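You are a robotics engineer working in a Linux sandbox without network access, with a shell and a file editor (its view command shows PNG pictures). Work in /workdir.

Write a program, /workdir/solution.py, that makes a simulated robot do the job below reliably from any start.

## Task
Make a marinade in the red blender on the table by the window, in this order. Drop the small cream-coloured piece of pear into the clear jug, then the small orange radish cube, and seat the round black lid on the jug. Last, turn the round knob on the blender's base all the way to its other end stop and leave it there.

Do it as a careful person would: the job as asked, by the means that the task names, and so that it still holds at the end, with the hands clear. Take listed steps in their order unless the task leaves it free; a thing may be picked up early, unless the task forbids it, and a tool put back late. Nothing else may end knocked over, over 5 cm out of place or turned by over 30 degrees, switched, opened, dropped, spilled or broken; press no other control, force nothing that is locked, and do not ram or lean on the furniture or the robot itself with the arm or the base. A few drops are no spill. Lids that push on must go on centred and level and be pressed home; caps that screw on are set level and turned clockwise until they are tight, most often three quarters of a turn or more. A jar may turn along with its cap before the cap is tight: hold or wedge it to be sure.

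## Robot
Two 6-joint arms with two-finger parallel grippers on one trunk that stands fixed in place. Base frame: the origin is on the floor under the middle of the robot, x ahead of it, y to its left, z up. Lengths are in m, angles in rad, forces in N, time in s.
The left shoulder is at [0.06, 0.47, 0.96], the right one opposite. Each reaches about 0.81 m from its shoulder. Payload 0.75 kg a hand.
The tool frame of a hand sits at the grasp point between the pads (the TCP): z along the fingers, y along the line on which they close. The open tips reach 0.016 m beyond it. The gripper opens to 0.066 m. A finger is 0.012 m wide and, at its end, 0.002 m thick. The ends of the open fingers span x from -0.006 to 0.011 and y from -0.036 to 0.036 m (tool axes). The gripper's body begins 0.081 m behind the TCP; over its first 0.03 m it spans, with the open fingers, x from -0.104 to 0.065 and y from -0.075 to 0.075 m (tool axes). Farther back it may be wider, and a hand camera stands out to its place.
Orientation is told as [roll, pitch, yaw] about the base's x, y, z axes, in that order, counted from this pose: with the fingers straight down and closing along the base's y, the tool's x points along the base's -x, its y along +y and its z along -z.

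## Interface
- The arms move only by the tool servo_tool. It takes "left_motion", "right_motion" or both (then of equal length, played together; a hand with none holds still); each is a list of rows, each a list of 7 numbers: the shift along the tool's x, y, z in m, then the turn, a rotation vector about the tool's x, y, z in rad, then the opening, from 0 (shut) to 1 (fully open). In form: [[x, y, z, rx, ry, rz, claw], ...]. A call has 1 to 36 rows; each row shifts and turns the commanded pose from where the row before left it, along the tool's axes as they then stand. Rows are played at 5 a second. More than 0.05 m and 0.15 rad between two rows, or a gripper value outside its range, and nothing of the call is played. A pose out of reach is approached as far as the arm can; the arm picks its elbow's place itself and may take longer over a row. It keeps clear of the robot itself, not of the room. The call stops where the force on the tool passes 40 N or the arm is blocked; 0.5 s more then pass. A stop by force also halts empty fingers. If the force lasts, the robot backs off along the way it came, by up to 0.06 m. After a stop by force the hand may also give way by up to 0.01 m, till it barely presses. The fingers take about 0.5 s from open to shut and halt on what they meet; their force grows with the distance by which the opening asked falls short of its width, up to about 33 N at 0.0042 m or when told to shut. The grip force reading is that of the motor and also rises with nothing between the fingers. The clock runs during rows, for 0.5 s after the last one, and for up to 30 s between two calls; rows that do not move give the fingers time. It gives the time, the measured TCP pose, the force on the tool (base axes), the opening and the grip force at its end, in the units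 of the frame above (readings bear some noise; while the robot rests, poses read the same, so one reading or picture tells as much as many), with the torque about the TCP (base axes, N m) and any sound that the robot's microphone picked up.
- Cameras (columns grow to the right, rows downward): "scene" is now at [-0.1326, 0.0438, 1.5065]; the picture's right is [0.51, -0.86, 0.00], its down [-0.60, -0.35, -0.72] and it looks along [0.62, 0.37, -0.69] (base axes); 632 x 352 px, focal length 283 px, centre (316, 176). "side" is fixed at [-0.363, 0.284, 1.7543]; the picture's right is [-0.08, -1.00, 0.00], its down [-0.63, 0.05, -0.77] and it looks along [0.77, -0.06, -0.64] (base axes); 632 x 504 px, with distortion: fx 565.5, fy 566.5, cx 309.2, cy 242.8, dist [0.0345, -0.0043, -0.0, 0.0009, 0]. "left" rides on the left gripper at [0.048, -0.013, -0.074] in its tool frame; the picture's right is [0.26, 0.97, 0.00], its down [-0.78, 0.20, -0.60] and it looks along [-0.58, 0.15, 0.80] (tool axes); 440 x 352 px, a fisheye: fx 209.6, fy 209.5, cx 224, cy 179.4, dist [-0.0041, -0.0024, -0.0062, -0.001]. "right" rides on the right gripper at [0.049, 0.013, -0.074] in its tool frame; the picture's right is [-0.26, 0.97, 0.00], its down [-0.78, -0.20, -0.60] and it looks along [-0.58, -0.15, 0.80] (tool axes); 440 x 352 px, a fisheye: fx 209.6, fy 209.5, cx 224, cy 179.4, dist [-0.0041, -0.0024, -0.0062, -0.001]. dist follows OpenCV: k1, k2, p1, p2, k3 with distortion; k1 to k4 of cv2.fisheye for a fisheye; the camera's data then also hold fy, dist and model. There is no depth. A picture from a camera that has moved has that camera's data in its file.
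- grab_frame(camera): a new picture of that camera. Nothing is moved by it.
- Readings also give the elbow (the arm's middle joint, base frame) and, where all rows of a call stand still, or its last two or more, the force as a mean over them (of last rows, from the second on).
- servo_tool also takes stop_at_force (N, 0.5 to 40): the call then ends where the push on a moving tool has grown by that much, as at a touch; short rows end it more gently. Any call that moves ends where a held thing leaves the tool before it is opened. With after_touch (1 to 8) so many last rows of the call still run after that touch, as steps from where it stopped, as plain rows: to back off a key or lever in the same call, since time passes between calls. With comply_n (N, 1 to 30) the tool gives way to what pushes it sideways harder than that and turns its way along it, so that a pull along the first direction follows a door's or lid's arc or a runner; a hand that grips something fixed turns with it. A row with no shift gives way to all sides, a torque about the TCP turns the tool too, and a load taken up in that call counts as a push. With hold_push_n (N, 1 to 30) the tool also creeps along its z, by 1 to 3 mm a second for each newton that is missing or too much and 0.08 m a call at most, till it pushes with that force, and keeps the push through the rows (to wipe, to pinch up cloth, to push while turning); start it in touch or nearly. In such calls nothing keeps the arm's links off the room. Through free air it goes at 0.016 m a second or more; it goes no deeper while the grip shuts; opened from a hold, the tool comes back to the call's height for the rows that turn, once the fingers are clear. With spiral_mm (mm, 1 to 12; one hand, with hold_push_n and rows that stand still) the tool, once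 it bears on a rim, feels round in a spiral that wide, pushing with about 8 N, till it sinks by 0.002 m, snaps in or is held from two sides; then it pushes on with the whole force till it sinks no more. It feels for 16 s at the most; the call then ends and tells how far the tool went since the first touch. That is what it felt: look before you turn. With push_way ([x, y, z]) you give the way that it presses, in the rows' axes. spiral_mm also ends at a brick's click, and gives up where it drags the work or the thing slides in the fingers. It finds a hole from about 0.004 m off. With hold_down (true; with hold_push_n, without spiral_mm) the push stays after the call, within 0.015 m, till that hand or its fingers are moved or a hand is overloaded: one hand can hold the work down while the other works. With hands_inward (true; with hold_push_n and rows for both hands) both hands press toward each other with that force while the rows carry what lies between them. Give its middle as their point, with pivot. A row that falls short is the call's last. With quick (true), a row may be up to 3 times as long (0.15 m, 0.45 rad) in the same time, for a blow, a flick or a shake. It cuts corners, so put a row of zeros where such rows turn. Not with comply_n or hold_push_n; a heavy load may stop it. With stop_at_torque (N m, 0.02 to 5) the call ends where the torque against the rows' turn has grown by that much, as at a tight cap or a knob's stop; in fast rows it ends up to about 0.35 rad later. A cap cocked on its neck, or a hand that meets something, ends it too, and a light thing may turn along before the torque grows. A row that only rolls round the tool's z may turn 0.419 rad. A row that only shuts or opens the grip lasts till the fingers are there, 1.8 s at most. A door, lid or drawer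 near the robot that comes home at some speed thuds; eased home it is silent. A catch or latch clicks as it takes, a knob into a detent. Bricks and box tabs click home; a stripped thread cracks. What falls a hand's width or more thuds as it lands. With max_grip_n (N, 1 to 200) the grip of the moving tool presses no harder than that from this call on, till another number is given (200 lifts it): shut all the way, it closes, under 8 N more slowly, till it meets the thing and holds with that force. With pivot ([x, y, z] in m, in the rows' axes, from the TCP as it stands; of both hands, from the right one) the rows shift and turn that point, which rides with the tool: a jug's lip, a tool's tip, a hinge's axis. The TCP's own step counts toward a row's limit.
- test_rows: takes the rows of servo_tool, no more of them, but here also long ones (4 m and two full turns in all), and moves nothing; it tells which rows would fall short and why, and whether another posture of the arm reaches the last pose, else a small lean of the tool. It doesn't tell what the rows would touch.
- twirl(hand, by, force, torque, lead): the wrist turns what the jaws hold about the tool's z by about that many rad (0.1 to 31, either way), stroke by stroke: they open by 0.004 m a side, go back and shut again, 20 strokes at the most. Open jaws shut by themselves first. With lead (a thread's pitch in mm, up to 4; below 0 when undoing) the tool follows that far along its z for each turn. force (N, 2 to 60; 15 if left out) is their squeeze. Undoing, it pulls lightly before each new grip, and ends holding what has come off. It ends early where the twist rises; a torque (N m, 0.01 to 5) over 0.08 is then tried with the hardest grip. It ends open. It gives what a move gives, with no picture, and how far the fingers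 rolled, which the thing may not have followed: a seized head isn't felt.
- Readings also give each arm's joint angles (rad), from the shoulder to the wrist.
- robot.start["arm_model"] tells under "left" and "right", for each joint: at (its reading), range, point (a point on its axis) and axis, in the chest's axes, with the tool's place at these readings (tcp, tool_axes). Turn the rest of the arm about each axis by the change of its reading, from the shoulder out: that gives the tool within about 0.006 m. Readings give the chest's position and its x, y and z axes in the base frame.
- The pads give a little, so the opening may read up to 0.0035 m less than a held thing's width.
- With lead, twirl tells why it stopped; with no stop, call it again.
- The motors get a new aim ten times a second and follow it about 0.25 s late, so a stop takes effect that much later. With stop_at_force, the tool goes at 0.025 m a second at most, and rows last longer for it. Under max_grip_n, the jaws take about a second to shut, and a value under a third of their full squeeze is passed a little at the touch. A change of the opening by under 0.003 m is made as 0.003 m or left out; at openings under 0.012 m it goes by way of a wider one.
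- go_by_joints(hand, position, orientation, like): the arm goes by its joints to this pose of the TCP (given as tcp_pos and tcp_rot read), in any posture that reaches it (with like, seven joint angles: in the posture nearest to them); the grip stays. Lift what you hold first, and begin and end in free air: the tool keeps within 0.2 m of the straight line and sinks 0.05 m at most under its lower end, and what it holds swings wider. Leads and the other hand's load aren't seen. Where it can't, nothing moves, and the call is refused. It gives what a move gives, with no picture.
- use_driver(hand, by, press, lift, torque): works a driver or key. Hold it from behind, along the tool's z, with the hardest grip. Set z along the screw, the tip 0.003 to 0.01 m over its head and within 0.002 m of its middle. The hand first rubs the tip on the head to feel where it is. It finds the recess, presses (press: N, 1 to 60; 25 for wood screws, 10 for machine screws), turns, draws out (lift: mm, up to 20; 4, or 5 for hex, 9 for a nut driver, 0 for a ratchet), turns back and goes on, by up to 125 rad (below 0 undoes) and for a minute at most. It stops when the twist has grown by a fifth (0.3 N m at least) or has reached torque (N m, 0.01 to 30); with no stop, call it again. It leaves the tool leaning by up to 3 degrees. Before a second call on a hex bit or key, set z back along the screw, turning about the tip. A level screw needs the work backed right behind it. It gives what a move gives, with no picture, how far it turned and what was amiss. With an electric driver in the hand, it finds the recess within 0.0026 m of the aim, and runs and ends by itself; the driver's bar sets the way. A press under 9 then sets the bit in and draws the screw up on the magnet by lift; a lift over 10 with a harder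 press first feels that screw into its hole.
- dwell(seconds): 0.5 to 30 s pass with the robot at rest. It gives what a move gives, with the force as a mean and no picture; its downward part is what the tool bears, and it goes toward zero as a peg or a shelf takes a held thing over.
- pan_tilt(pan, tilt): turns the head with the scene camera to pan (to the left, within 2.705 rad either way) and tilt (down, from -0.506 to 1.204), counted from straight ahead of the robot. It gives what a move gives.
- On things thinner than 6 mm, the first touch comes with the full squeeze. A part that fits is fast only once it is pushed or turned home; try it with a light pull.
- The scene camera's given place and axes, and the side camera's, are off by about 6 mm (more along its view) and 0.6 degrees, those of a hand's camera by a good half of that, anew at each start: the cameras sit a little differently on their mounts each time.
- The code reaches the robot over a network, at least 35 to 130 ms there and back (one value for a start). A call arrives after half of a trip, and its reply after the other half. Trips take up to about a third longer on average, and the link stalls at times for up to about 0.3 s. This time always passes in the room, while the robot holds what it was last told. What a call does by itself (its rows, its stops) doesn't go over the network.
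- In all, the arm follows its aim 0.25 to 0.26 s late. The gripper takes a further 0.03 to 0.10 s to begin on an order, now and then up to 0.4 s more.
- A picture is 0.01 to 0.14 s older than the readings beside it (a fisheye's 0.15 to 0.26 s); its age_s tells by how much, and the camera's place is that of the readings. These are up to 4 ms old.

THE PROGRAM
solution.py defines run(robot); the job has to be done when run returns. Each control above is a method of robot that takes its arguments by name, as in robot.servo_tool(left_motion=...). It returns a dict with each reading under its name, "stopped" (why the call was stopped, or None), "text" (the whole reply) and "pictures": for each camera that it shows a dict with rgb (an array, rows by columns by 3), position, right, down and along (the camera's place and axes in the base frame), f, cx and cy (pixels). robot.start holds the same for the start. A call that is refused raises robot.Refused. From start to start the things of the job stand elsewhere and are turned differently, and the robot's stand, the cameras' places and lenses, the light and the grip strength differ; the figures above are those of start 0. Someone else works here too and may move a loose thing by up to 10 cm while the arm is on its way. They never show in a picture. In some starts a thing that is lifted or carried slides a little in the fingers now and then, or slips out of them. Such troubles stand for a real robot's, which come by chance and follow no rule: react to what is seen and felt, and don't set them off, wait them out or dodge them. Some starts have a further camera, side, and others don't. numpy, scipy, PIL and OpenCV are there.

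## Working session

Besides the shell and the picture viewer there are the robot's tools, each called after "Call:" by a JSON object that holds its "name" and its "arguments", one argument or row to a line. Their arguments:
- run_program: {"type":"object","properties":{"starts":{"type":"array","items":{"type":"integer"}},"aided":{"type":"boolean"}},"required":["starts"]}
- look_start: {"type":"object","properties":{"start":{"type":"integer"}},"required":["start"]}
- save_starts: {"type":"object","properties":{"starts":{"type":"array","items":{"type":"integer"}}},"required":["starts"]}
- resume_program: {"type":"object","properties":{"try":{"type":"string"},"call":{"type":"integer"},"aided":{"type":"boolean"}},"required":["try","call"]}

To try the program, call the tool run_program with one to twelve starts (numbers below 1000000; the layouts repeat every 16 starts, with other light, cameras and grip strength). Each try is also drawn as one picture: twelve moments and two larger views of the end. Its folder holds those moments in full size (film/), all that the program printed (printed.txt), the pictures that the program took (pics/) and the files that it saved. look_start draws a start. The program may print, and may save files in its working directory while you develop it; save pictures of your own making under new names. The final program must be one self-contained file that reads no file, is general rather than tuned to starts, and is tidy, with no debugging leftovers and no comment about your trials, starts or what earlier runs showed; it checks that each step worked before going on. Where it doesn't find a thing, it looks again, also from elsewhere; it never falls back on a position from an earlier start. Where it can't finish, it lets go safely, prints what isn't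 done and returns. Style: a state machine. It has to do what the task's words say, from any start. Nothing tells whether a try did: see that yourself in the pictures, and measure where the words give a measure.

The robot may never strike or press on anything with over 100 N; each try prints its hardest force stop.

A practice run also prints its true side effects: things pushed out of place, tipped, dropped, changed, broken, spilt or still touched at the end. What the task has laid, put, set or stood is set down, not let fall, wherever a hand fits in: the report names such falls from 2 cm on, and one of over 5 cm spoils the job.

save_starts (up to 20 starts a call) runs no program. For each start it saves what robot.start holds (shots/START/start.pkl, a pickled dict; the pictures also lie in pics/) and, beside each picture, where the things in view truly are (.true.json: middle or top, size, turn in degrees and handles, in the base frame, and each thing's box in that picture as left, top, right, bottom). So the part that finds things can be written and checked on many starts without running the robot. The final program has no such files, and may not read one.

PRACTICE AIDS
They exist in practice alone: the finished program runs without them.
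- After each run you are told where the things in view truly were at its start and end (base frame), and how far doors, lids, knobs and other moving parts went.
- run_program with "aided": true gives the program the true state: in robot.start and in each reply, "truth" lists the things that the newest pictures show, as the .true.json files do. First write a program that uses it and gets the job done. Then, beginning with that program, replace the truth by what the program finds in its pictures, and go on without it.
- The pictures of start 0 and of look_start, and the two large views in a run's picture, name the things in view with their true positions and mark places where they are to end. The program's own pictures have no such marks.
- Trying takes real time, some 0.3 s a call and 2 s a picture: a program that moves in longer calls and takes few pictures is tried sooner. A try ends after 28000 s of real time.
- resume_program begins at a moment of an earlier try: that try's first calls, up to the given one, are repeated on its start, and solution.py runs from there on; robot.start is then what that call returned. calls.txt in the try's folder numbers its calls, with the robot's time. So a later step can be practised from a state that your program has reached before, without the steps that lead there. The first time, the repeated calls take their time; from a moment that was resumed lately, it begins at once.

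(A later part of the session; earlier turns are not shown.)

```bash
cd /workdir && wc -l src/*.py && cat src/i_job.py
```

```text
  174 src/a_base.py
  214 src/b_cloth.py
  262 src/c_things.py
  126 src/d_kin.py
  186 src/e_arm.py
  121 src/f_room.py
   85 src/g_poses.py
  220 src/h_place.py
  371 src/i_job.py
 1759 total


# ---------------------------------------------------------------------------------------------
# The job
# ---------------------------------------------------------------------------------------------
class Job(Workplace):
    """A state machine: each state is a method that returns the next state.

    survey -> find -> pick_piece -> carry_piece -> drop_piece               (pear, then radish)
           -> find -> pick_lid -> carry_lid -> align_lid -> press_lid -> check_lid
           -> reach_dial -> turn_dial -> check_dial -> finish
    A carry that is out of reach leads to hand_over, and a step that fails to recover.
    """

    STEPS = {"pear": "drop the pear into the jug", "radish": "drop the radish into the jug",
             "lid": "seat the lid on the jug", "dial": "turn the knob to its other end stop"}
    PATIENCE = 8
    PIECE_OPENING, PIECE_FORCE = 0.052, 5
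    LID_TILTS, LID_FORCE, SEATED = np.radians(np.arange(30, 70, 5)), 200, -0.013 * UP
    DIAL_OPENING, DIAL_FORCE, DIAL_STOP = 0.05, 12, np.radians(120)

    def __init__(self, robot):
        super().__init__(robot)
        self.todo = list(self.STEPS)
        self.visits = Counter()             # how often each state has come up in this step
        self.misses = []                    # where this step's thing wasn't as it seemed
        self.held = self.level = None       # the held thing's foot in the tool frame; the tool's axes that keep it level
        self.jug_before = None              # a view of the jug without this step's piece
        self.dropped = False
        self.stroke = self.angle = None

    def run(self):
        state = self.survey
        while state:
            self.visits[state] += 1
            if self.visits[state] > self.PATIENCE:
                state = self.give_up
            try:
                state = state()
            except (Trouble, self.robot.Refused, ValueError, cv2.error) as trouble:
                print(f"{state.__name__}: {trouble}")
                state = None if state in (self.give_up, self.finish) else self.recover
        print("Not done: " + "; ".join(self.STEPS[step] for step in self.todo) if self.todo else "The job is done.")

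    def next_step(self):
        self.todo.pop(0)
        self.visits.clear()
        self.misses, self.dropped = [], False
        self.jug_before = self.overview()
        return self.reach_dial if self.todo == ["dial"] else self.find if self.todo else self.finish

    # -- finding things -----------------------------------------------------------------------
    def survey(self):
        pans = [0.0, 0.6, -0.6, 1.2, -1.2, 2.0, -2.0]
        while not self.take_bearings():
            if not pans:
                print("The blender doesn't show.")
                return self.give_up
            self.robot.pan_tilt(pan=pans.pop(0), tilt=0.75)
            self.robot.dwell(seconds=0.5)
        self.jug_before = self.overview()
        self.note_things([self.jug_before], self.todo)
        self.engage(self.nearest_arm())
        return self.find

    def sightings(self, view, kind, expected=None):
        """The places where a view may show a loose thing, the likeliest first."""
        view = view.placed(view.pos, view.rot)
        self.blender.hide(view)
        if kind == "lid":
            foot, agree = find_lid(view, self.cloth)
            matches = [Match(agree + 0.15, foot, 0.0)]
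        else:
            if "lid" in self.found:
                view.hide(self.found["lid"].centre + rings(LID_PROFILE, 24), 1)
            matches = [match._replace(score=match.score - 0.1 * self.missed(match.centre))
                       for match in find_piece(view, self.cloth, kind, expected)]
        return sorted((match for match in matches if match.score > 0.4 and self.in_reach(match.centre)), key=likeliest)

    def missed(self, place):
        return sum(apart(place, miss) < 0.006 for miss in self.misses)

    def note_things(self, views, kinds):
        """Takes note of the loose things that these views show clearly, so that the arms keep off them."""
        for kind in ("lid", "radish"):
            matches = [match for view in views if kind in kinds for match in self.sightings(view, kind) if match.score > 0.6]
            if matches:
                self.place(kind, min(matches, key=likeliest))

    def find(self):
        """Looks from straight above at each lead, then at the rest of the table, till the thing shows."""
        kind = self.todo[0]
        views, self.recent = self.recent + [self.overview()], []
        self.forget(kind)
        self.note_things(views, self.todo)
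        leads = [match for view in views for match in self.sightings(view, kind)]
        leads += [Match(0.0, spot, 0.0) for spot in self.spots(3)]
        for _ in range(30):
            if not leads:
                break
            target = min(leads, key=lambda lead: likeliest(lead) + 0.1 * apart(lead.centre, self.arm.pose()[0])).centre
            target = at_height(target, TABLE_Z + 0.012)
            leads = [lead for lead in leads if apart(lead.centre, target) > (0.03 if lead.score else 0.08)]
            if not self.approach(lambda arm: looks_down(target, (0.2, 0.25, 0.16))):
                continue
            view = self.look(self.arm)
            matches = [match for match in self.sightings(view, kind, target) if match.score > 0.55]
            if matches and apart(matches[0].centre, target) < 0.02:
                self.recent = [view]
                self.note_things([view], self.todo[1:2] if kind == "pear" else [])
                self.place(kind, matches[0])
                return self.pick_lid if kind == "lid" else self.pick_piece
            leads += matches
        if kind != "lid" and (self.dropped or self.jug_has_gained()):
            return self.next_step()
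        print(f"The {kind} doesn't show.")
        return self.give_up

    def take_hold(self, foot):
        """Takes note of how the thing that stood on this foot sits in the hand."""
        pos, self.level = self.arm.pose()
        self.held = (foot - pos) @ self.level * (1, 0, 1)
        self.forget(self.todo[0])

    def held_poses(self, place, lifts):
        """The options to have the held thing level at these heights over a place."""
        return poses_over(self.arm, place, self.held, [np.arccos(-self.level[2, 2])], lifts)

    # -- the pear and the radish --------------------------------------------------------------
    def pick_piece(self):
        kind = self.todo[0]
        _, centre, yaw = self.found[kind]

        def grasps(arm):
            detour = 0 if self.room.best(arm, drops(arm, self.blender)) else 5
            return [(cost + detour, poses, tag) for cost, poses, tag in piece_grasps(kind, centre, yaw)]

        plan = self.approach(grasps, self.PIECE_OPENING, ["table", kind])
        if plan is None:
            raise Trouble(f"no hand gets at the {kind}")
        self.recent = [self.look(self.arm)]
        matches = self.sightings(self.recent[0], kind, centre)
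        if not any(apart(match.centre, centre) < 0.008 for match in matches[:1]) and not self.missed(centre):
            self.misses.append(centre)
            return self.find
        self.slide(*plan.poses[1])
        if not 0.014 < self.arm.grip(0, self.PIECE_FORCE) < 0.038:
            self.misses.append(centre)
            self.let_go()
            return self.find
        self.recent = []
        self.take_hold(at_height(centre, TABLE_Z))
        self.slide(*plan.poses[0])
        return self.carry_piece

    def carry_piece(self):
        if not self.reach(self.arm, drops(self.arm, self.blender)):
            return self.hand_over
        return self.carry_piece if self.update_blender() else self.drop_piece

    def jug_has_gained(self):
        """Whether a new warm spot shows on the floor of the jug."""
        change = self.blender.floor_warmth(self.overview()) - self.blender.floor_warmth(self.jug_before)
        change = change[np.isfinite(change)]
        return len(change) > 50 and change.max() - np.median(change) > 14

    def drop_piece(self):
        self.jug_before = self.overview()
        self.arm.wait()
        if not self.arm.holds():
            raise Trouble(f"the {self.todo[0]} has slipped out")
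        self.arm.grip(self.PIECE_OPENING)
        self.dropped = True
        if self.jug_has_gained():
            return self.next_step()
        self.park(self.arm)
        return self.next_step() if self.jug_has_gained() else self.find

    # -- the lid ------------------------------------------------------------------------------
    def pick_lid(self):
        foot = self.found["lid"].centre

        def grasps(arm):
            for tilt in self.LID_TILTS:
                seating = self.room.best(arm, lid_seatings(arm, self.blender, tilt), 0.05, ["lid", "jug"])
                for cost, poses, tag in lid_grasps(arm, foot, tilt):
                    yield cost + (seating.cost if seating else 10), poses, tag

        plan = self.approach(grasps, FULL_OPENING, ["lid"] if foot[2] < TABLE_Z + 0.1 else ["lid", "jug"])
        if plan is None:
            raise Trouble("no hand gets at the lid")
        seen, _, agree = fit_raised_lid([self.look(self.arm), self.overview()], foot)
        self.recent = []
        if (agree < 0.25 or apart(seen, foot) > 0.008) and not self.missed(foot):
            self.misses.append(foot)
            return self.recover
        pos, rot = plan.poses[1]
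        self.slide(pos + 0.008 * UP, rot)
        self.press(pos - 0.002 * UP, rot)
        if norm(self.arm.pose()[0] - pos) > 0.007 or not 0.044 < self.arm.grip(0, self.LID_FORCE) < 0.054:
            raise Trouble("the fingers have missed the lid's handle")
        self.take_hold(foot)
        self.arm.load = np.array([(*(self.held + (0.058 * spoke + 0.012 * UP) @ self.level), 0.016) for spoke in circle(UP, 12)])
        self.slide(*plan.poses[0])
        return self.carry_lid

    def carry_lid(self):
        self.update_blender()
        plan = self.reach(self.arm, self.held_poses(self.blender.mouth, (0.03, 0.01, -0.015)), None, ["jug", "handle"])
        if plan is None:
            return self.hand_over
        self.level = plan.poses[0][1]
        return self.align_lid

    def measure_lid(self, foot):
        """The lid's foot near this place, the turn that would level it, and how many cameras make it out."""
        watcher = self.other(self.arm)
        if self.parked(watcher):
            self.reach(watcher, looks_across(watcher, self.blender.mouth))
        views = [] if self.parked(watcher) else [self.look(watcher)]
        views = [view for view in views + [self.overview()] if view.registered]
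        for shift in 0.012 * np.vstack([np.zeros(3), np.eye(3), -np.eye(3)]):
            seen, axis, agree = fit_raised_lid(views, foot + shift)
            if agree > 0.47:
                return seen, np.cross(axis, UP), len(views)
        return foot, np.zeros(3), 0

    def lid_in_hand(self):
        """The foot and the axis of the held lid; takes note of it if it has shifted in the fingers."""
        view = self.glance(self.arm)
        pos, rot = self.arm.pose()
        foot, axis = pos + rot @ self.held, rot @ self.level[2]
        fits = [fit_held_lid(view, foot + shift * rot[:, 2], turn(pitch * rot[:, 1]) @ axis)
                for shift, pitch in itertools.product((0, 0.005), (0, 0.12, -0.12))]
        seen, seen_axis, agree = max(fits, key=lambda fit: fit[2] - 20 * norm(fit[0] - foot) - norm(fit[1] - axis))
        if agree > 0.4 and (norm(seen - foot) > 0.003 or norm(seen_axis - axis) > 0.05):
            foot, axis = seen, seen_axis
            self.held, self.level = (foot - pos) @ rot, turn(np.cross(axis, UP)) @ rot
        return foot, axis

    def align_lid(self):
        """Brings the lid level and centred just over the rim."""
        foot = self.lid_in_hand()[0]
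        self.measure_lid(foot)
        if self.update_blender():
            return self.carry_lid
        tries = self.visits[self.press_lid]
        self.aim = self.blender.mouth + 0.004 * (tries > 0) * heading(2.1 * tries)
        for lift in (0.012, 0.004):
            self.slide(self.aim + lift * UP - self.level @ self.held, self.level)
            self.measure_lid(self.aim + lift * UP)
        return self.press_lid

    def lid_is_seated(self, foot, lean, cameras):
        offset = (foot - self.blender.mouth - self.SEATED) * cameras / 2
        return norm(offset[:2]) < 0.007 and offset[2] < 0.004 and norm(lean) * cameras / 2 < 0.047

    def press_lid(self):
        seat = self.aim + self.SEATED
        pos = seat - self.level @ self.held
        self.press(pos - 0.002 * UP, self.level)
        self.overview()
        self.press(pos - 0.014 * UP, self.level)
        self.arm.relax()
        foot, axis = self.lid_in_hand()
        self.measure_lid(seat)
        if foot[2] > seat[2] + 0.004:
            self.slide(pos + 0.035 * UP, self.level)
            return self.align_lid
        self.place("lid", Match(1.0, seat, 0.0))
        self.let_go()
        return self.check_lid

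    def check_lid(self):
        self.park(self.arm)
        foot, lean, cameras = self.measure_lid(self.blender.mouth + self.SEATED)
        if not cameras:
            return self.find
        self.place("lid", Match(1.0, foot, 0.0))
        return self.next_step() if self.lid_is_seated(foot, lean, cameras) else self.pick_lid

    # -- the dial -----------------------------------------------------------------------------
    def read_dial(self, expected):
        angle, clarity = self.blender.dial_angle(self.look(self.arm))
        return angle if clarity > 0.35 else expected

    def reach_dial(self):
        for arm in (self.other(self.arm), self.arm):
            self.park(arm)
        for _ in range(2):
            self.update_blender()
            self.stroke = self.approach(lambda arm: dial_strokes(self.blender), self.DIAL_OPENING, ["dial", "base"])
            if self.stroke is None:
                raise Trouble("no hand gets at the knob")
            self.angle = self.read_dial(0.0)
        self.slide(*self.stroke.poses[1])
        return self.turn_dial

    def turn_dial(self):
        """One stroke. The last one goes a little past the stop, where the light grip slips."""
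        arm, quarter = self.arm, self.stroke.tag / 4
        quarters = int(np.clip(np.ceil((self.DIAL_STOP + 0.17 - self.angle) / quarter), 1, 4))
        swing = [arm.posture_for(*pose, near) for pose, near in zip(self.stroke.poses[1:6], self.stroke.path[1:6])]
        here, first = np.argmin(norm(swing - arm.posture())), 4 - quarters
        if here != first:
            self.travel(arm, lambda: through(swing[here:first + 1] or swing[first:here + 1][::-1]), arm.SLOW)
        if not 0.027 < arm.grip(0, self.DIAL_FORCE) < 0.038:
            raise Trouble("the fingers have missed the knob")
        arm.follow(through(swing[first:]), arm.SLOW, free=False)
        arm.grip(self.DIAL_OPENING)
        aim = self.angle + quarters * quarter
        self.angle = self.read_dial(min(aim, self.DIAL_STOP))
        return self.check_dial if aim > self.DIAL_STOP + 0.1 and self.angle > self.DIAL_STOP - 0.15 else self.turn_dial

    def check_dial(self):
        self.slide(*self.stroke.poses[6])
        return self.next_step() if self.read_dial(self.angle) > self.DIAL_STOP - 0.25 else self.reach_dial

    def finish(self):
        for arm in (self.arm, self.other(self.arm)):
            self.park(arm)

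    # -- when it doesn't go straight ----------------------------------------------------------
    def set_down(self, awkwardness):
        """Sets what the hand holds on a free spot of the table, the least awkward one that it can."""
        spots = [spot for spot in self.spots() if self.cloth.margin(spot) > 0.04]
        options = [(cost + awkwardness(spot), poses, spot) for spot in spots
                   for cost, poses, _ in self.held_poses(spot, (0.05, 0.008, 0))]
        plan = self.reach(self.arm, options, None, ["table"])
        if plan is None:
            raise Trouble(f"there is no room to set the {self.todo[0]} down")
        self.slide(*plan.poses[1])
        self.press(plan.poses[2][0] - 0.002 * UP, plan.poses[2][1])
        self.place(self.todo[0], Match(1.0, plan.tag, 0.0))
        self.let_go()

    def hand_over(self):
        """Sets the thing down where the arm next to the blender takes it up well."""
        shoulder = SHOULDER[self.nearest_arm().side]
        self.set_down(lambda spot: 10 * abs(apart(spot, shoulder) - 0.48) + 20 * max(0, 0.22 - apart(spot, self.blender.foot)))
        self.engage(self.nearest_arm())
        return self.find

    def recover(self):
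        """Goes on from what the fingers and the scene camera tell."""
        if self.arm is None:
            return self.survey
        kind = self.todo[0]
        self.arm.wait()
        if kind == "lid" and self.arm.holds() and len(self.arm.load):
            return self.carry_lid
        if kind in PIECE_SIZE and self.arm.holds():
            return self.carry_piece
        self.let_go()
        if kind == "dial":
            return self.reach_dial
        self.park(self.arm)
        on_jug = kind == "lid" and fit_raised_lid([self.overview()], self.blender.mouth + self.SEATED)[2] > 0.47
        return self.check_lid if on_jug else self.find

    def give_up(self):
        if self.arm is None:
            return None
        if self.arm.holds() and self.todo[0] != "dial":
            self.set_down(lambda spot: 5 * apart(spot, self.arm.pose()[0]))
        self.let_go()
        return self.finish


def run(robot):
    Job(robot).run()
```

```bash
cd /workdir && cat src/h_place.py && cat exp/log.py && cat build.py ed.py
```

```text
# ---------------------------------------------------------------------------------------------
# The workplace: what is known of it, and the ways to look and move in it
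# ---------------------------------------------------------------------------------------------
class Trouble(Exception):
    """A step didn't work."""


class Workplace:
    HEAD_DOUBT = np.diag([0.017] * 3 + [0.011] * 3) ** 2

    def __init__(self, robot):
        self.robot = robot
        self.arms = [Arm(robot, side) for side in SHOULDER]
        self.room = Room(self.arms)
        self.arm = None         # the arm at work
        self.cloth = self.blender = self.head = None
        self.found = {}         # where the loose things lie, by name
        self.witnesses = []     # the hands' views of the blender where it now stands
        self.recent = []        # the hands' views that haven't been searched yet

    def other(self, arm):
        return self.arms[arm is self.arms[0]]

    def nearest_arm(self):
        return min(self.arms, key=lambda arm: apart(self.blender.foot, SHOULDER[arm.side]))

    def place_blender(self, blender):
        self.blender = blender
        self.room.things.update(blender_posts(blender))

    def place(self, kind, match):
        self.found[kind] = match
        self.room.things[kind] = loose_posts(kind, match.centre)

    def forget(self, kind):
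        self.found.pop(kind, None)
        self.room.things.pop(kind, None)

    def in_reach(self, points):
        """Whether these places lie on the table, and not behind the blender."""
        ahead = (points - self.blender.foot) @ heading(self.blender.facing)
        return (self.cloth.margin(points) > -0.04) & (ahead > -0.15)

    def spots(self, spacing=1):
        """Places on the table round the blender, so many checks apart."""
        points = self.cloth.grid(self.blender.foot, self.cloth.REACH, 1)[0][::spacing, ::spacing].reshape(-1, 3)
        return points[self.in_reach(points) & (self.cloth.margin(points) > 0) & (norm(points - self.blender.foot) > 0.13)]

    # -- looking ------------------------------------------------------------------------------
    def without_arms(self, view, holder=None):
        for arm in self.arms:
            centres, radii = arm.balls()
            part = FINGERS if arm is holder else np.r_[:len(tool_balls(0)), -len(LINK_RADII):0]
            view.hide_balls(centres[0, part], radii[part])
        return view

    def overview(self):
        """A picture of the scene camera, placed by the cloth once that has been found."""
        view = View(self.robot.grab_frame(camera="scene")["pictures"]["scene"])
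        if self.head:
            view = view.placed(*self.head)
            view.registered = True
        return self.without_arms(view)

    def take_bearings(self):
        """Finds the cloth and the blender with the scene camera, if they show where it looks."""
        view = self.overview()
        foot = Blender.spot(view)
        self.cloth = None if foot is None else Cloth.find(view, foot)
        fit = self.cloth and self.cloth.register(view, self.HEAD_DOUBT)
        if not fit:
            return False
        view = fit[0]
        blender, agree = Blender.fit([view], foot, reach=0.04)
        if agree < 0.3 or view.project(blender.mouth + 0.06 * UP).min() < 30:
            return False
        self.head = view.pos, view.rot
        self.cloth.extend(view)
        self.place_blender(blender)
        return True

    def glance(self, arm):
        """A picture of a hand's camera, placed by the arm."""
        arm.wait()
        return self.without_arms(arm.picture(), arm)

    def look(self, arm):
        """A picture of a hand's camera; where it shows the cloth, that places it and the arm learns from it."""
        view = self.glance(arm)
        fit = arm.register(view, self.cloth)
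        if fit is None:
            return view
        view, covariance = fit
        if len(arm.sightings) < 2:
            # The checks are all alike, so the blender has to tell which is which.
            shifted = [view.placed(view.pos + self.cloth.axes @ shift * CHECK, view.rot)
                       for shift in itertools.product((0, -1, 1), repeat=2)]
            view = max(shifted, key=lambda other: self.blender.agreement(other) + 12 * (other is shifted[0]))
        arm.learn(view, covariance)
        self.cloth.extend(view)
        if apart(view.pos, self.blender.foot) > 0.17 and self.blender.shows_in(view):
            self.witnesses.append(view)
        return view

    def calibrate(self, arm):
        """Looks at the cloth with the wrist rolled in different ways, unless the arm has done so."""
        spots = self.spots()
        front = self.blender.foot + 0.2 * heading(self.blender.facing)
        awkward = (norm(spots - front) + 2 * np.maximum(0, 0.08 - self.cloth.margin(spots))
                   + 3 * np.maximum(0, norm(spots - SHOULDER[arm.side]) - 0.58))
        spots = spots[np.argsort(awkward)[:12]]
        while arm.rolls_wanted and len(arm.rolls_seen) < 3:
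            roll = arm.rolls_wanted[0]
            options = [(cost + 0.1 * rank, poses, tag) for rank, spot in enumerate(spots)
                       for cost, poses, tag in looks_down(spot, (0.28, 0.22), [bearing(spot - SHOULDER[arm.side]) + roll])]
            if self.reach(arm, options):
                self.recent.append(self.look(arm))
                arm.rolls_seen += [roll] * self.recent[-1].registered
            arm.rolls_wanted.pop(0)
        if not arm.sightings:
            raise Trouble(f"the {arm.side} hand's camera doesn't make out the cloth")

    def update_blender(self):
        """Finds the blender anew, and tells whether it stands elsewhere than was thought."""
        view, old = self.overview(), self.blender
        foot = Blender.spot(view)
        if foot is not None:
            blender, agree = Blender.fit([view], foot, reach=0.04)
            if agree > 0.42 and blender.shows_in(view) and apart(blender.foot, old.foot) > 0.012:
                self.witnesses = []
                self.place_blender(blender)
        blender, agree = Blender.fit(self.witnesses[-6:] + [view], self.blender.foot, self.blender.facing, 0.01)
        if agree > 0.25:
            self.place_blender(blender)
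        return apart(self.blender.foot, old.foot) > 0.01

    # -- moving -------------------------------------------------------------------------------
    def travel(self, arm, way, pace):
        """Follows the path that way() gives, and slowly once more after a stop. False if there is none."""
        for speed in (pace, pace / 3):
            path = way()
            if path is None:
                return False
            held = arm.holds()
            done = arm.follow(path, speed) and arm.settle(path[-1])
            if held and not arm.holds():
                raise Trouble(f"the {arm.side} hand has lost what it held")
            if done:
                return True
        raise Trouble(f"the {arm.side} arm was stopped: {arm.reply['stopped']}")

    def go(self, arm, goal):
        """Takes the arm to a posture by a free way, which with a load leads over the table if it can."""
        def way():
            least = min(0.04, self.cloth.margin(arm.pose(np.array([arm.posture(), goal]))[0]).min() - 0.005)
            path = self.room.route(arm, goal, lambda places: self.cloth.margin(places) > least) if arm.holds() else None
            return self.room.route(arm, goal) if path is None else path

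        return self.travel(arm, way, arm.FAST)

    def slide(self, pos, rot):
        """Takes the working hand straight to a pose."""
        self.travel(self.arm, lambda: self.arm.line(pos, rot), self.arm.SLOW)

    def press(self, pos, rot):
        """Eases the working hand toward a pose that it may not reach; it presses as it falls short."""
        self.arm.follow(self.arm.line(pos, rot), self.arm.CREEP, free=False)

    def reach(self, arm, options, opening=None, handled=()):
        """Takes the arm to the first pose of the best option that it can get to; gives the plan, or None."""
        for plan in itertools.islice(self.room.plans(arm, options, opening, handled), 5):
            if self.go(arm, plan.path[0]):
                return plan
        return None

    def parking(self, arm):
        """The posture that the arm had at first, turned away from the blender if that is near."""
        outward = np.array([1 if arm.side == "left" else -1, 0, 0, 0, 0, 0])
        choices = arm.rest + np.array([0, 0.4, -0.4, 0.8, 1.2])[:, None] * outward
        return choices[np.argmax(np.minimum(norm(forward(arm.side, choices)[0] - self.blender.mouth), 0.27))]

    def parked(self, arm):
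        return norm(self.parking(arm) - arm.posture()) < 0.2

    def park(self, arm):
        if not self.parked(arm):
            self.go(arm, self.parking(arm))

    def engage(self, arm):
        """Makes this arm the one at work."""
        self.park(self.other(arm))
        self.arm = arm
        self.calibrate(arm)

    def approach(self, options, opening=None, handled=()):
        """Like reach, by the arm that its options suit best, with the fingers opened so far."""
        options = {arm: list(options(arm)) for arm in self.arms}
        plans = filter(None, (self.room.best(arm, options[arm], opening, handled) for arm in self.arms))
        for arm in [plan.arm for plan in sorted(plans, key=lambda plan: plan.cost + (plan.arm is not self.arm))]:
            self.engage(arm)
            if opening:
                arm.grip(opening)
            plan = self.reach(arm, options[arm], opening, handled)
            if plan:
                return plan
        return None

    def let_go(self):
        """Opens the working hand if anything is in it, and draws it back along its fingers if it is near a thing."""
        arm = self.arm
        arm.relax()
        arm.load = np.zeros((0, 4))
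        if arm.holds():
            arm.grip(arm.width + 0.025)
        if self.room.clearance(arm, arm.posture()[None])[0] < 0.02:
            pos, rot = arm.pose()
            self.slide(pos - 0.05 * rot[:, 2] + 0.012 * UP, rot)
        arm.grip(FULL_OPENING)
import pickle, time, traceback, inspect, functools
np.set_printoptions(precision=4,suppress=True,linewidth=200)
LOG=[]; OUT=[]; _print=print
def print(*a): OUT.append(' '.join(map(str,a)))
def _t(self): return max(r.reply['time'] for r in self.arms)
def _mm(v): return (np.asarray(v)*1000).round(1).tolist()
def _wrap(name):
    f=getattr(Workplace,name)
    def g(self,*a,**k):
        v=f(self,*a,**k); fr=[x.function for x in inspect.stack(0)[1:8] if x.function not in('g','h')]
        if fr[0]=='look': return v
        LOG.append(dict(tag=(a[0].side if a else 'scene')+' '+fr[0],stack=fr,rgb=v.rgb.astype(np.uint8),open=np.packbits(v.open>0.5),view={k:x for k,x in v.__dict__.items() if k not in('rgb','open')},
            truth=self.robot._truth,arms={r.side:(r.pose(),r.width) for r in self.arms},blender=self.blender and (self.blender.foot,self.blender.facing),held=self.held,level=self.level,arm=self.arm and self.arm.side,time=_t(self),
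            step=self.todo[:1],found={k:tuple(m) for k,m in self.found.items()}))
        if name=='look' and not v.registered: print('   unregistered',len(LOG)-1,LOG[-1]['tag'])
        return v
    setattr(Workplace,name,g)
_wrap('look'); _wrap('overview'); _wrap('glance')
def _after(cls,name,show):
    f=getattr(cls,name)
    @functools.wraps(f)
    def h(self,*a,**k):
        r=f(self,*a,**k); show(self,r,*a); return r
    setattr(cls,name,h)
def _state(name):
    f=getattr(Job,name)
    @functools.wraps(f)
    def h(self):
        print('%s [%s] t%.0f v%d c%d %s'%(name,''.join(self.todo[:1]),_t(self),len(LOG),self.robot.n,self.arm and self.arm.side))
        try: return f(self)
        except Trouble: raise
        except Exception: print('EXC',traceback.format_exc()); raise
    setattr(Job,name,h)
for _n in 'survey find pick_piece carry_piece drop_piece pick_lid carry_lid align_lid press_lid check_lid reach_dial turn_dial check_dial finish hand_over recover give_up'.split(): _state(_n)
_after(Job,'sightings',lambda s,r,v,kind,e=None: e is not None and print('   see',kind,'at',_mm(e[:2]),[(round(float(m.score),2),_mm((m.centre-e)[:2])) for m in r[:3]]))
_after(Job,'measure_lid',lambda s,r,f: print('   lid rel mouth',_mm(r[0]-s.blender.mouth),'rel guess',_mm(r[0]-f),'lean %.1f'%np.degrees(norm(r[1])),'cams',r[2],'agree %.2f'%_AG[0],'F',s.arm.reply[s.arm.side+'_force']))
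_after(Blender,'dial_angle',lambda s,r,v: print('   dial %.0f clarity %.2f'%(np.degrees(r[0]),r[1])))
_after(Arm,'grip',lambda s,r,o,f=None: o==0 and print('   grip',r,'tilt %.0f'%np.degrees(np.arccos(-s.pose()[1][2,2]))))
_after(Workplace,'press',lambda s,r,p,R: print('   press short',_mm(s.arm.pose()[0]-p),'F',s.arm.reply[s.arm.side+'_force']))
_after(Job,'lid_in_hand',lambda s,r: print('   in hand: rel mouth',_mm(r[0]-s.blender.mouth),'lean',np.degrees(r[1][:2]).round(1),'held',_mm(s.held),'tilt %.1f'%np.degrees(np.arccos(-s.level[2,2])),'elbow %.2f'%s.arm.reading[2]))
_AG=[0]; _frl=fit_raised_lid
def fit_raised_lid(v,f):
    r=_frl(v,f); _AG[0]=r[2]
    if inspect.stack(0)[1].function!='measure_lid': print('   lidfit',_mm(r[0]-f),'%.2f'%r[2])
    return r
_W=[]
def _warm(s,r,v):
    _W.append(r)
    if len(_W)==2:
        c=_W[0]-_W[1]; c=c[np.isfinite(c)]; _W.clear(); print('   warmth n%d'%len(c),len(c) and '%.1f'%(c.max()-np.median(c)))
_after(Blender,'floor_warmth',_warm)
class Spy:
    def __init__(s,r): s.r=r; s.start=r.start; s.Refused=r.Refused; s._truth=r.start.get('truth'); s.n=0
    def __getattr__(s,n):
        f=getattr(s.r,n)
        def g(**k):
            s.n+=1
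            try: o=f(**k)
            except s.Refused as e: print('   !! refused',n,str(e)[:200]); raise
            if n=='grab_frame': s._truth=o.get('truth')
            if o.get('stopped'): print('   !! stopped',n,o['stopped'],o.get('time'))
            for l in o.get('text','').splitlines():
                if 'heard' in l.lower(): print('   ~',o.get('time'),l)
            return o
        return g
def run(robot):
    job=Job(Spy(robot))
    try: job.run()
    except Exception: print('EXC',traceback.format_exc())
    finally:
        print('cpu %.0f'%time.process_time(),'calls',job.robot.n,'blender',job.blender and (_mm(job.blender.foot[:2]),round(np.degrees(job.blender.facing),1)))
        open('log.txt','w').write('\n'.join(OUT)+'\n')
        short=dict(survey='S',find='f',pick_piece='p',carry_piece='c',drop_piece='d',pick_lid='P',carry_lid='C',align_lid='A',press_lid='R',check_lid='K',reach_dial='r',turn_dial='t',check_dial='k',finish='F')
        _print(' '.join(short.get(l.split()[0],l.split()[0]) for l in OUT if ' [' in l[:15] and l[0]!=' ' and not l.startswith('cpu')))
        for l in OUT:
            if l.startswith(('EXC','   !!','The ','Not ')) or (l[0]!=' ' and l.split()[0].endswith(':')): _print(l[:1200] if l.startswith('EXC') else l[:110])
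        for e in LOG: e['rgb']=cv2.imencode('.png',e['rgb'])[1]
        pickle.dump((LOG,job.cloth.__dict__),open('log.pkl','wb'))
import glob,sys
s=''.join(open(f).read() for f in sorted(glob.glob('/workdir/src/*.py')))
for t in sys.argv[1:]: s+='\n\n'+open(t).read()
open('/workdir/solution.py','w').write(s); compile(s,'solution.py','exec'); print(len(s.splitlines()),'lines')
def sub(f,a,b):
    f='/workdir/'+f; s=open(f).read(); assert s.count(a)==1,(f,a,s.count(a)); open(f,'w').write(s.replace(a,b))
```

```bash
cd /workdir && cat src/a_base.py src/b_cloth.py
```

```text
"""Make a marinade: pear, then radish into the blender's jug, lid on, knob to its far stop.

The checks of the tablecloth are the common ruler. Every picture is registered to them, which
tells where the camera truly is, and through the hand cameras also where the hands truly are.
The job itself is the state machine in class Job at the end of the file.
"""
import contextlib
import copy
import itertools
from collections import Counter, namedtuple

import cv2
import numpy as np
from scipy.optimize import least_squares
from scipy.sparse.csgraph import dijkstra
from scipy.spatial.transform import Rotation

# ---------------------------------------------------------------------------------------------
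# What the things are like (m, rad). Profiles are (radius, height above the thing's foot).
# ---------------------------------------------------------------------------------------------
TABLE_Z = 0.75
CHECK = 0.04697
BASE_PROFILE = np.array([(0.08, 0.002), (0.0815, 0.006), (0.0845, 0.012), (0.0845, 0.025), (0.0835, 0.04), (0.082, 0.06),
                         (0.0804, 0.08), (0.0789, 0.1), (0.0745, 0.115), (0.0675, 0.13), (0.058, 0.142)])
JUG_PROFILE = np.array([(0.051, 0.18), (0.062, 0.215), (0.068, 0.355)])
LID_PROFILE = np.array([(0.062, 0.0), (0.072, 0.012), (0.072, 0.024), (0.025, 0.039)])
PIECE_SIZE = {"pear": np.array([0.03, 0.022, 0.018]), "radish": np.array([0.022, 0.022, 0.02])}
UP = np.array([0.0, 0.0, 1.0])
KNOB_GRIP = 0.0245 * UP

Match = namedtuple("Match", "score centre yaw")
Plan = namedtuple("Plan", "cost arm path poses tag")


def likeliest(match):
    return -match.score


# ---------------------------------------------------------------------------------------------
# Small geometry
# ---------------------------------------------------------------------------------------------
def turn(vector):
    return Rotation.from_rotvec(vector).as_matrix()


def turn_of(matrix):
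    return Rotation.from_matrix(matrix).as_rotvec()


def wrap(angle):
    return (angle + np.pi) % (2 * np.pi) - np.pi


def norm(v):
    return np.linalg.norm(v, axis=-1)


def unit(v):
    return v / (norm(v)[..., None] + 1e-12)


def heading(angle):
    return np.stack([np.cos(angle), np.sin(angle), np.zeros_like(angle)], -1)


def bearing(v):
    return np.arctan2(v[..., 1], v[..., 0])


def at_height(point, z):
    return np.array([point[0], point[1], z])


def apart(a, b):
    return float(np.hypot(a[0] - b[0], a[1] - b[1]))


def circle(axis, count):
    """Points on the unit circle round an axis, counter-clockwise as seen from its tip."""
    first = unit(np.cross(axis, UP if abs(axis[2]) < 0.9 else (0.0, -1.0, 0.0)))
    angles = np.arange(count)[:, None] * 2 * np.pi / count
    return np.cos(angles) * first + np.sin(angles) * np.cross(axis, first)


def rings(profile, count=72):
    """Points on a solid of revolution that stands on the origin."""
    around = heading(np.arange(count) * 2 * np.pi / count)
    return np.concatenate([radius * around + height * UP for radius, height in profile])


# ---------------------------------------------------------------------------------------------
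# Pictures
# ---------------------------------------------------------------------------------------------
class View:
    """A picture with the place and lens of its camera."""

    def __init__(self, picture):
        self.rgb = np.asarray(picture["rgb"]).astype(np.float32)
        self.pos = np.array(picture["position"], float)
        axes = np.array([picture["right"], picture["down"], picture["along"]], float).T
        self.rot = Rotation.from_matrix(axes).as_matrix()
        self.focal = np.array([picture["f"], picture.get("fy", picture["f"])], float)
        self.centre = np.array([picture["cx"], picture["cy"]], float) - 0.5
        self.fisheye = picture.get("model") == "fisheye"
        self.dist = np.array(picture.get("dist", np.zeros(4)), float)
        self.open = np.zeros(self.rgb.shape[:2], np.float32)
        self.open[2:-2, 2:-2] = 1
        if self.fisheye:
            rows, columns = np.indices(self.open.shape)
            self.open *= np.hypot(columns - self.centre[0], rows - self.centre[1]) < 1.02 * self.focal[0]
        self.registered = False

    def placed(self, pos, rot):
        other = copy.copy(self)
        other.pos, other.rot, other.open = pos, rot, self.open.copy()
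        return other

    def _stretch(self, square):
        k = self.dist
        if self.fisheye:
            return 1 + square * (k[0] + square * (k[1] + square * (k[2] + square * k[3])))
        return 1 + square * (k[0] + square * k[1])

    def project(self, points):
        local = (np.asarray(points, float) - self.pos) @ self.rot
        side = norm(local[..., :2]) + 1e-12
        angle = np.minimum(np.arctan2(side, local[..., 2]), 1.5 if self.fisheye else 1.1)
        radius = angle if self.fisheye else np.tan(angle)
        return local[..., :2] * (radius * self._stretch(radius ** 2) / side)[..., None] * self.focal + self.centre

    def rays(self, pixels):
        flat = (np.asarray(pixels, float) - self.centre) / self.focal
        seen = norm(flat) + 1e-12
        radius = seen
        for _ in range(10):
            radius = seen / self._stretch(np.minimum(radius, 1.5) ** 2)
        angle = radius if self.fisheye else np.arctan(radius)
        local = np.concatenate([flat * (np.sin(angle) / seen)[..., None], np.cos(angle)[..., None]], -1)
        return local @ self.rot.T

    def on_level(self, pixels, z):
        rays = self.rays(pixels)
        return self.pos + rays * ((z - self.pos[2]) / np.minimum(rays[..., 2], -1e-3))[..., None]

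    def pixel_size(self, points):
        return norm(np.asarray(points) - self.pos) / self.focal[0]

    def shows(self, points):
        return sample(self.open, self.project(points).reshape(1, -1, 2))[0] > 0.99

    def hide(self, points, grow=0):
        """Leaves what lies within the outline of these points out of all measurements."""
        hull = cv2.convexHull(np.round(self.project(points)).astype(np.int32))
        cv2.fillConvexPoly(self.open, hull, 0)
        if grow:
            cv2.polylines(self.open, [hull], True, 0, 2 * grow)

    def hide_balls(self, centres, radii):
        """Leaves what these balls cover out of all measurements."""
        for centre, radius in zip(centres, radii):
            ahead = unit(centre - self.pos)
            if ahead @ self.rot[:, 2] > 0.3 and norm(centre - self.pos) > 1.5 * radius:
                self.hide(centre + radius * circle(ahead, 12))


def sample(image, pixels):
    pixels = pixels.astype(np.float32)
    return cv2.remap(image, pixels[..., 0], pixels[..., 1], cv2.INTER_LINEAR)


def smooth(image, sigma):
    return cv2.GaussianBlur(image.astype(np.float32), (0, 0), sigma)


class Cloth:
    """The grid of the tablecloth, to which pictures are registered."""

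    REACH = 12

    def __init__(self, angle, origin, middle):
        self.angle = angle
        self.axes = turn(angle * UP)[:, :2]
        self.origin = at_height(origin, TABLE_Z)
        self.middle = at_height(middle, TABLE_Z)
        self.seen = np.zeros((0, 2))

    @classmethod
    def find(cls, view, middle):
        """The cloth around this place; the view's place over the floor plan fixes the frame."""
        angles = np.radians(np.arange(-45, 45, 5))
        counts = [cls(a, middle, middle).phases(view)[2].sum() for a in angles]
        angle = np.angle(np.sum(np.square(counts) * np.exp(4j * angles))) / 4
        fit = cls(angle, middle, middle).register(view, np.diag([0.02, 0.02, 0.06, 0.05, 0.05, 0.015]) ** 2)
        if fit is None:
            return None
        placed = fit[0]
        slip = turn_of(placed.rot @ view.rot.T)[2]
        origin = view.pos + turn(-slip * UP) @ (at_height(middle, TABLE_Z) - placed.pos)
        return cls(angle - slip, origin, middle)

    def grid(self, around, reach, steps):
        """Points on the cloth, so many to a check, and their cloth coordinates in checks."""
        first = np.round((at_height(around, TABLE_Z) - self.origin) @ self.axes / CHECK)
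        line = np.arange(-reach * steps, reach * steps + 1) / steps
        coords = first + np.stack(np.meshgrid(line, line, indexing="ij"), -1)
        return self.origin + coords * CHECK @ self.axes.T, coords

    def flattened(self, view, steps):
        """The cloth as seen from above: points, coordinates, brightness, where it shows, and a pixel's size."""
        red, green, blue = np.moveaxis(view.rgb, -1, 0)
        plain = cv2.erode(view.open * (green > 20) * (red < 1.35 * green + 10), np.ones((3, 3)))
        points, coords = self.grid(self.middle, self.REACH, steps)
        pixels = view.project(points)
        footprint = norm(points - view.pos) * view.pixel_size(points) / (view.pos[2] - TABLE_Z)
        known = (sample(plain, pixels) > 0.99) & (footprint < CHECK / 4)
        return points, coords, sample(smooth((red + blue) / 2, 0.8), pixels), known, footprint

    def phases(self, view):
        """How far the stripes lie off their place, wherever both sets of them show clearly."""
        def box(a):
            return cv2.blur(a.astype(np.float32), (9, 9))

        points, coords, gray, known, footprint = self.flattened(view, 9)
        cover = box(known)
        detail = (gray - box(gray * known) / (cover + 1e-6)) * known
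        waves = np.stack([box(detail * np.cos(2 * np.pi * c)) - 1j * box(detail * np.sin(2 * np.pi * c))
                          for c in np.moveaxis(coords, -1, 0)], -1)
        share = np.abs(waves) / (np.sqrt(np.abs(box(detail ** 2))) + 1.5)[..., None]
        clear = (cover > 0.97) & (share.min(-1) > 0.27) & (norm(share) > 0.52)
        return points[::3, ::3], np.angle(waves[::3, ::3]), clear[::3, ::3], footprint[::3, ::3]

    def extend(self, view):
        """Takes note of where a registered view shows the table's top."""
        points, phase, clear, _ = self.phases(view)
        top = cv2.erode((clear & (np.abs(phase).max(-1) < 0.6)).astype(np.uint8), np.ones((2, 2))) > 0
        self.seen = np.unique(np.vstack([self.seen, np.round((points[top] - self.origin) @ self.axes, 3)]), axis=0)

    def margin(self, points):
        """How far these points lie within the edges of the table, as far as it has been seen."""
        low, high = np.percentile(self.seen, [0.5, 99.5], axis=0)
        coords = (points - self.origin) @ self.axes
        return np.minimum(coords - low, high - coords).min(-1)

    def slopes(self, view, points):
        """How the stripes seem to move at these points as the camera turns and shifts."""
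        reach = points - view.pos
        shift = self.axes.T - (reach @ self.axes / reach[..., 2:])[..., None] * UP
        return np.concatenate([np.cross(reach[..., None, :], shift), shift], -1)

    def stripe_spacing(self, view):
        """Differences between neighbours, which give the turn with no doubt about whole checks."""
        points, phase, clear, footprint = self.phases(view)
        slope = self.slopes(view, points)
        parts = [((slope[a] - slope[b])[clear[a] & clear[b]].reshape(-1, 6),
                  wrap(phase[a] - phase[b])[clear[a] & clear[b]].ravel() * CHECK / (2 * np.pi),
                  np.hypot(0.0007, 0.4 * footprint[a][clear[a] & clear[b]]).repeat(2))
                 for a, b in ((np.s_[2:], np.s_[:-2]), (np.s_[:, 2:], np.s_[:, :-2]))]
        return [np.concatenate(part) for part in zip(*parts)] + [np.zeros(6)]

    def stripe_places(self, view):
        points, phase, clear, footprint = self.phases(view)
        noise = np.hypot(0.0007, 0.4 * footprint[clear])
        common = np.angle((np.exp(1j * phase[clear]) / noise[:, None]).sum(0))
        offset = (wrap(phase[clear] - common) + common) * CHECK / (2 * np.pi)
        return (self.slopes(view, points[clear]).reshape(-1, 6), offset.ravel(), noise.repeat(2),
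                np.append(np.zeros(3), self.axes @ common * CHECK / (2 * np.pi)))

    def stripe_edges(self, view):
        """Where the edge of a stripe lies within each half check."""
        half, strip = 10, 5
        points, _, gray, known, footprint = self.flattened(view, 2 * half)
        parts = []
        for axis in (0, 1):
            spots, level, shown, size = (np.swapaxes(a, 0, axis) for a in (points, gray, known, footprint))
            shape = (len(level) // half, half, len(level) // strip, strip)
            fall = -np.diff(level[:, :-1], axis=0).reshape(shape).mean(-1) * (-1) ** np.arange(shape[0])[:, None, None]
            steep = np.maximum(fall, 1e-3) ** 3
            offset = -np.einsum("ijk,j->ik", steep, np.arange(half) - half / 2 + 0.5) / steep.sum(1) * CHECK / (2 * half)
            drop = fall.sum(1)
            good = shown[:-1, :-1].reshape(shape).all((1, 3)) & (drop > 6) & (drop > 0.6 * np.abs(fall).sum(1))
            good &= cv2.blur(good.astype(np.float32), (5, 3)) > 0.5
            middles = np.s_[half // 2::half, strip // 2::strip]
            parts.append((self.slopes(view, spots[middles][good])[:, axis], offset[good],
                          np.hypot(0.0005, 0.3 * size[middles][good]) * np.hypot(1, 15 / drop[good])))
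        return [np.concatenate(part) for part in zip(*parts)] + [np.zeros(6)]

    def register(self, view, covariance):
        """The view as the cloth places it, and the covariance of its turn and shift; or None."""
        prior = np.linalg.inv(covariance)
        change, placed = np.zeros(6), view
        rough = [self.stripe_spacing] * 3 if covariance[:3, :3].trace() > 0.04 ** 2 else []
        for measure in rough + [self.stripe_places] * 2 + [self.stripe_edges] * 4:
            slope, offset, noise, step = measure(placed)
            if len(offset) < 40:
                if rough or measure == self.stripe_edges:
                    return None
                continue
            for _ in range(6):
                misfit = np.abs(offset - slope @ step) / noise
                weight = (1 + (misfit / max(1.5, 2.5 * np.median(misfit))) ** 2) ** -2 / noise ** 2 / 9
                firmness = (slope.T * weight) @ slope + prior
                step = np.linalg.solve(firmness, (slope.T * weight) @ offset - prior @ change)
            placed = placed.placed(placed.pos + step[3:], turn(step[:3]) @ placed.rot)
            change = np.concatenate([turn_of(placed.rot @ view.rot.T), placed.pos - view.pos])
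        if np.median(misfit) > 1.5 or change @ prior @ change > 25:
            return None
        placed.registered = True
        return placed, np.linalg.inv(firmness)


# ---------------------------------------------------------------------------------------------
# Fitting known shapes to edges
# ---------------------------------------------------------------------------------------------
def outline(view, points, count):
    """Evenly spread points on the silhouette of a convex solid, and its outward normals."""
    ahead = unit(points.mean(0) - view.pos)
    right = unit(np.cross(view.rot[:, 1], ahead))
    reach = points - view.pos
    flat = np.stack([reach @ right, reach @ np.cross(ahead, right)], -1) / np.maximum(reach @ ahead, 1e-3)[:, None]
    order = cv2.convexHull(flat.astype(np.float32), returnPoints=False)[:, 0]
    order = np.append(order, order[0])
    length = np.concatenate([[0], np.cumsum(norm(np.diff(view.project(points[order]), axis=0)))])
    marks = np.linspace(0, length[-1], count, endpoint=False)
    chosen = np.stack([np.interp(marks, length, points[order, k]) for k in range(3)], -1)
    pixels = view.project(chosen)
    along = unit(np.roll(pixels, -1, 0) - np.roll(pixels, 1, 0))
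    normals = np.stack([along[:, 1], -along[:, 0]], -1)
    return chosen, normals * np.sign(np.sum(normals * (pixels - pixels.mean(0))))


def edges(view, image, points, normals, reach):
    """Where along each normal, within reach (pixels), the image falls most steeply, and how.

    In an image of several channels, any change counts as a fall.
    """
    line = np.arange(-np.ceil(reach) - 1.5, np.ceil(reach) + 1.6, 0.5)
    pixels = view.project(points)[:, None] + line[:, None] * normals[:, None]
    values = sample(image, pixels)
    fall = values[:, :-4] - values[:, 4:]
    fall = norm(fall) if fall.ndim == 3 else fall
    line = line[2:-2]
    best = 1 + np.argmax((fall * np.exp(-0.3 * (line / reach) ** 2))[:, 1:-1], axis=1)
    before, peak, after = (fall[np.arange(len(best)), best + k] for k in (-1, 0, 1))
    offset = line[best] + 0.25 * np.clip((before - after) / np.minimum(before - 2 * peak + after, -1e-6), -2, 2)
    seen = (sample(view.open, pixels).min(1) > 0.99) & (peak >= np.maximum(before, after))
    return offset, peak * seen, sample(view.open, pixels)[:, len(line) // 2 + 2] > 0.99


def fit_edges(contours, guess, spread, reaches, contrast):
    """Fits a shape's parameters to edges.

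    contours(parameters) lists (view, image, points, normals, slopes), where slopes tells how the
    points move with the parameters. reaches (m) narrows the search from round to round.
    Gives the parameters, their covariance and the share of the visible outline that agrees.
    """
    value = np.array(guess, float)
    prior = np.diag(1 / np.square(spread))
    for reach in reaches:
        rows, offsets, weights, windows, visible = [], [], [], [], 0
        for view, image, points, normals, slopes in contours(value):
            if len(points) == 0:
                continue
            window = max(1.5, reach / np.median(view.pixel_size(points)))
            offset, strength, shown = edges(view, image, points, normals, window)
            moved = view.project(points[:, None] + 1e-5 * slopes) - view.project(points)[:, None]
            rows.append(np.einsum("nki,ni->nk", moved, normals) / 1e-5)
            offsets.append(offset)
            weights.append(np.clip(2 * strength / contrast - 1, 0, 1))
            windows.append(np.full(len(points), max(0.6, window / 4)))
            visible += shown.sum()
        if visible < 8:
            return value, np.linalg.inv(prior), 0.0
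        rows, offsets, weights, windows = map(np.concatenate, (rows, offsets, weights, windows))
        step = np.zeros(len(value))
        for slack in (4, 2, 1, 1, 1):
            misfit = (offsets - rows @ step) / windows
            weight = weights * (1 + (misfit / slack) ** 2) ** -2 / windows ** 2 / 2
            firmness = (rows.T * weight) @ rows + prior
            step = np.linalg.solve(firmness, (rows.T * weight) @ offsets - prior @ (value - guess))
        value += step
    return value, np.linalg.inv(firmness), float(np.sum(weights * (np.abs(misfit) < 2)) / visible)


def redness(view):
    red, green, blue = np.moveaxis(smooth(view.rgb, 0.6), -1, 0)
    return (red - np.maximum(green, blue)) / 100
```

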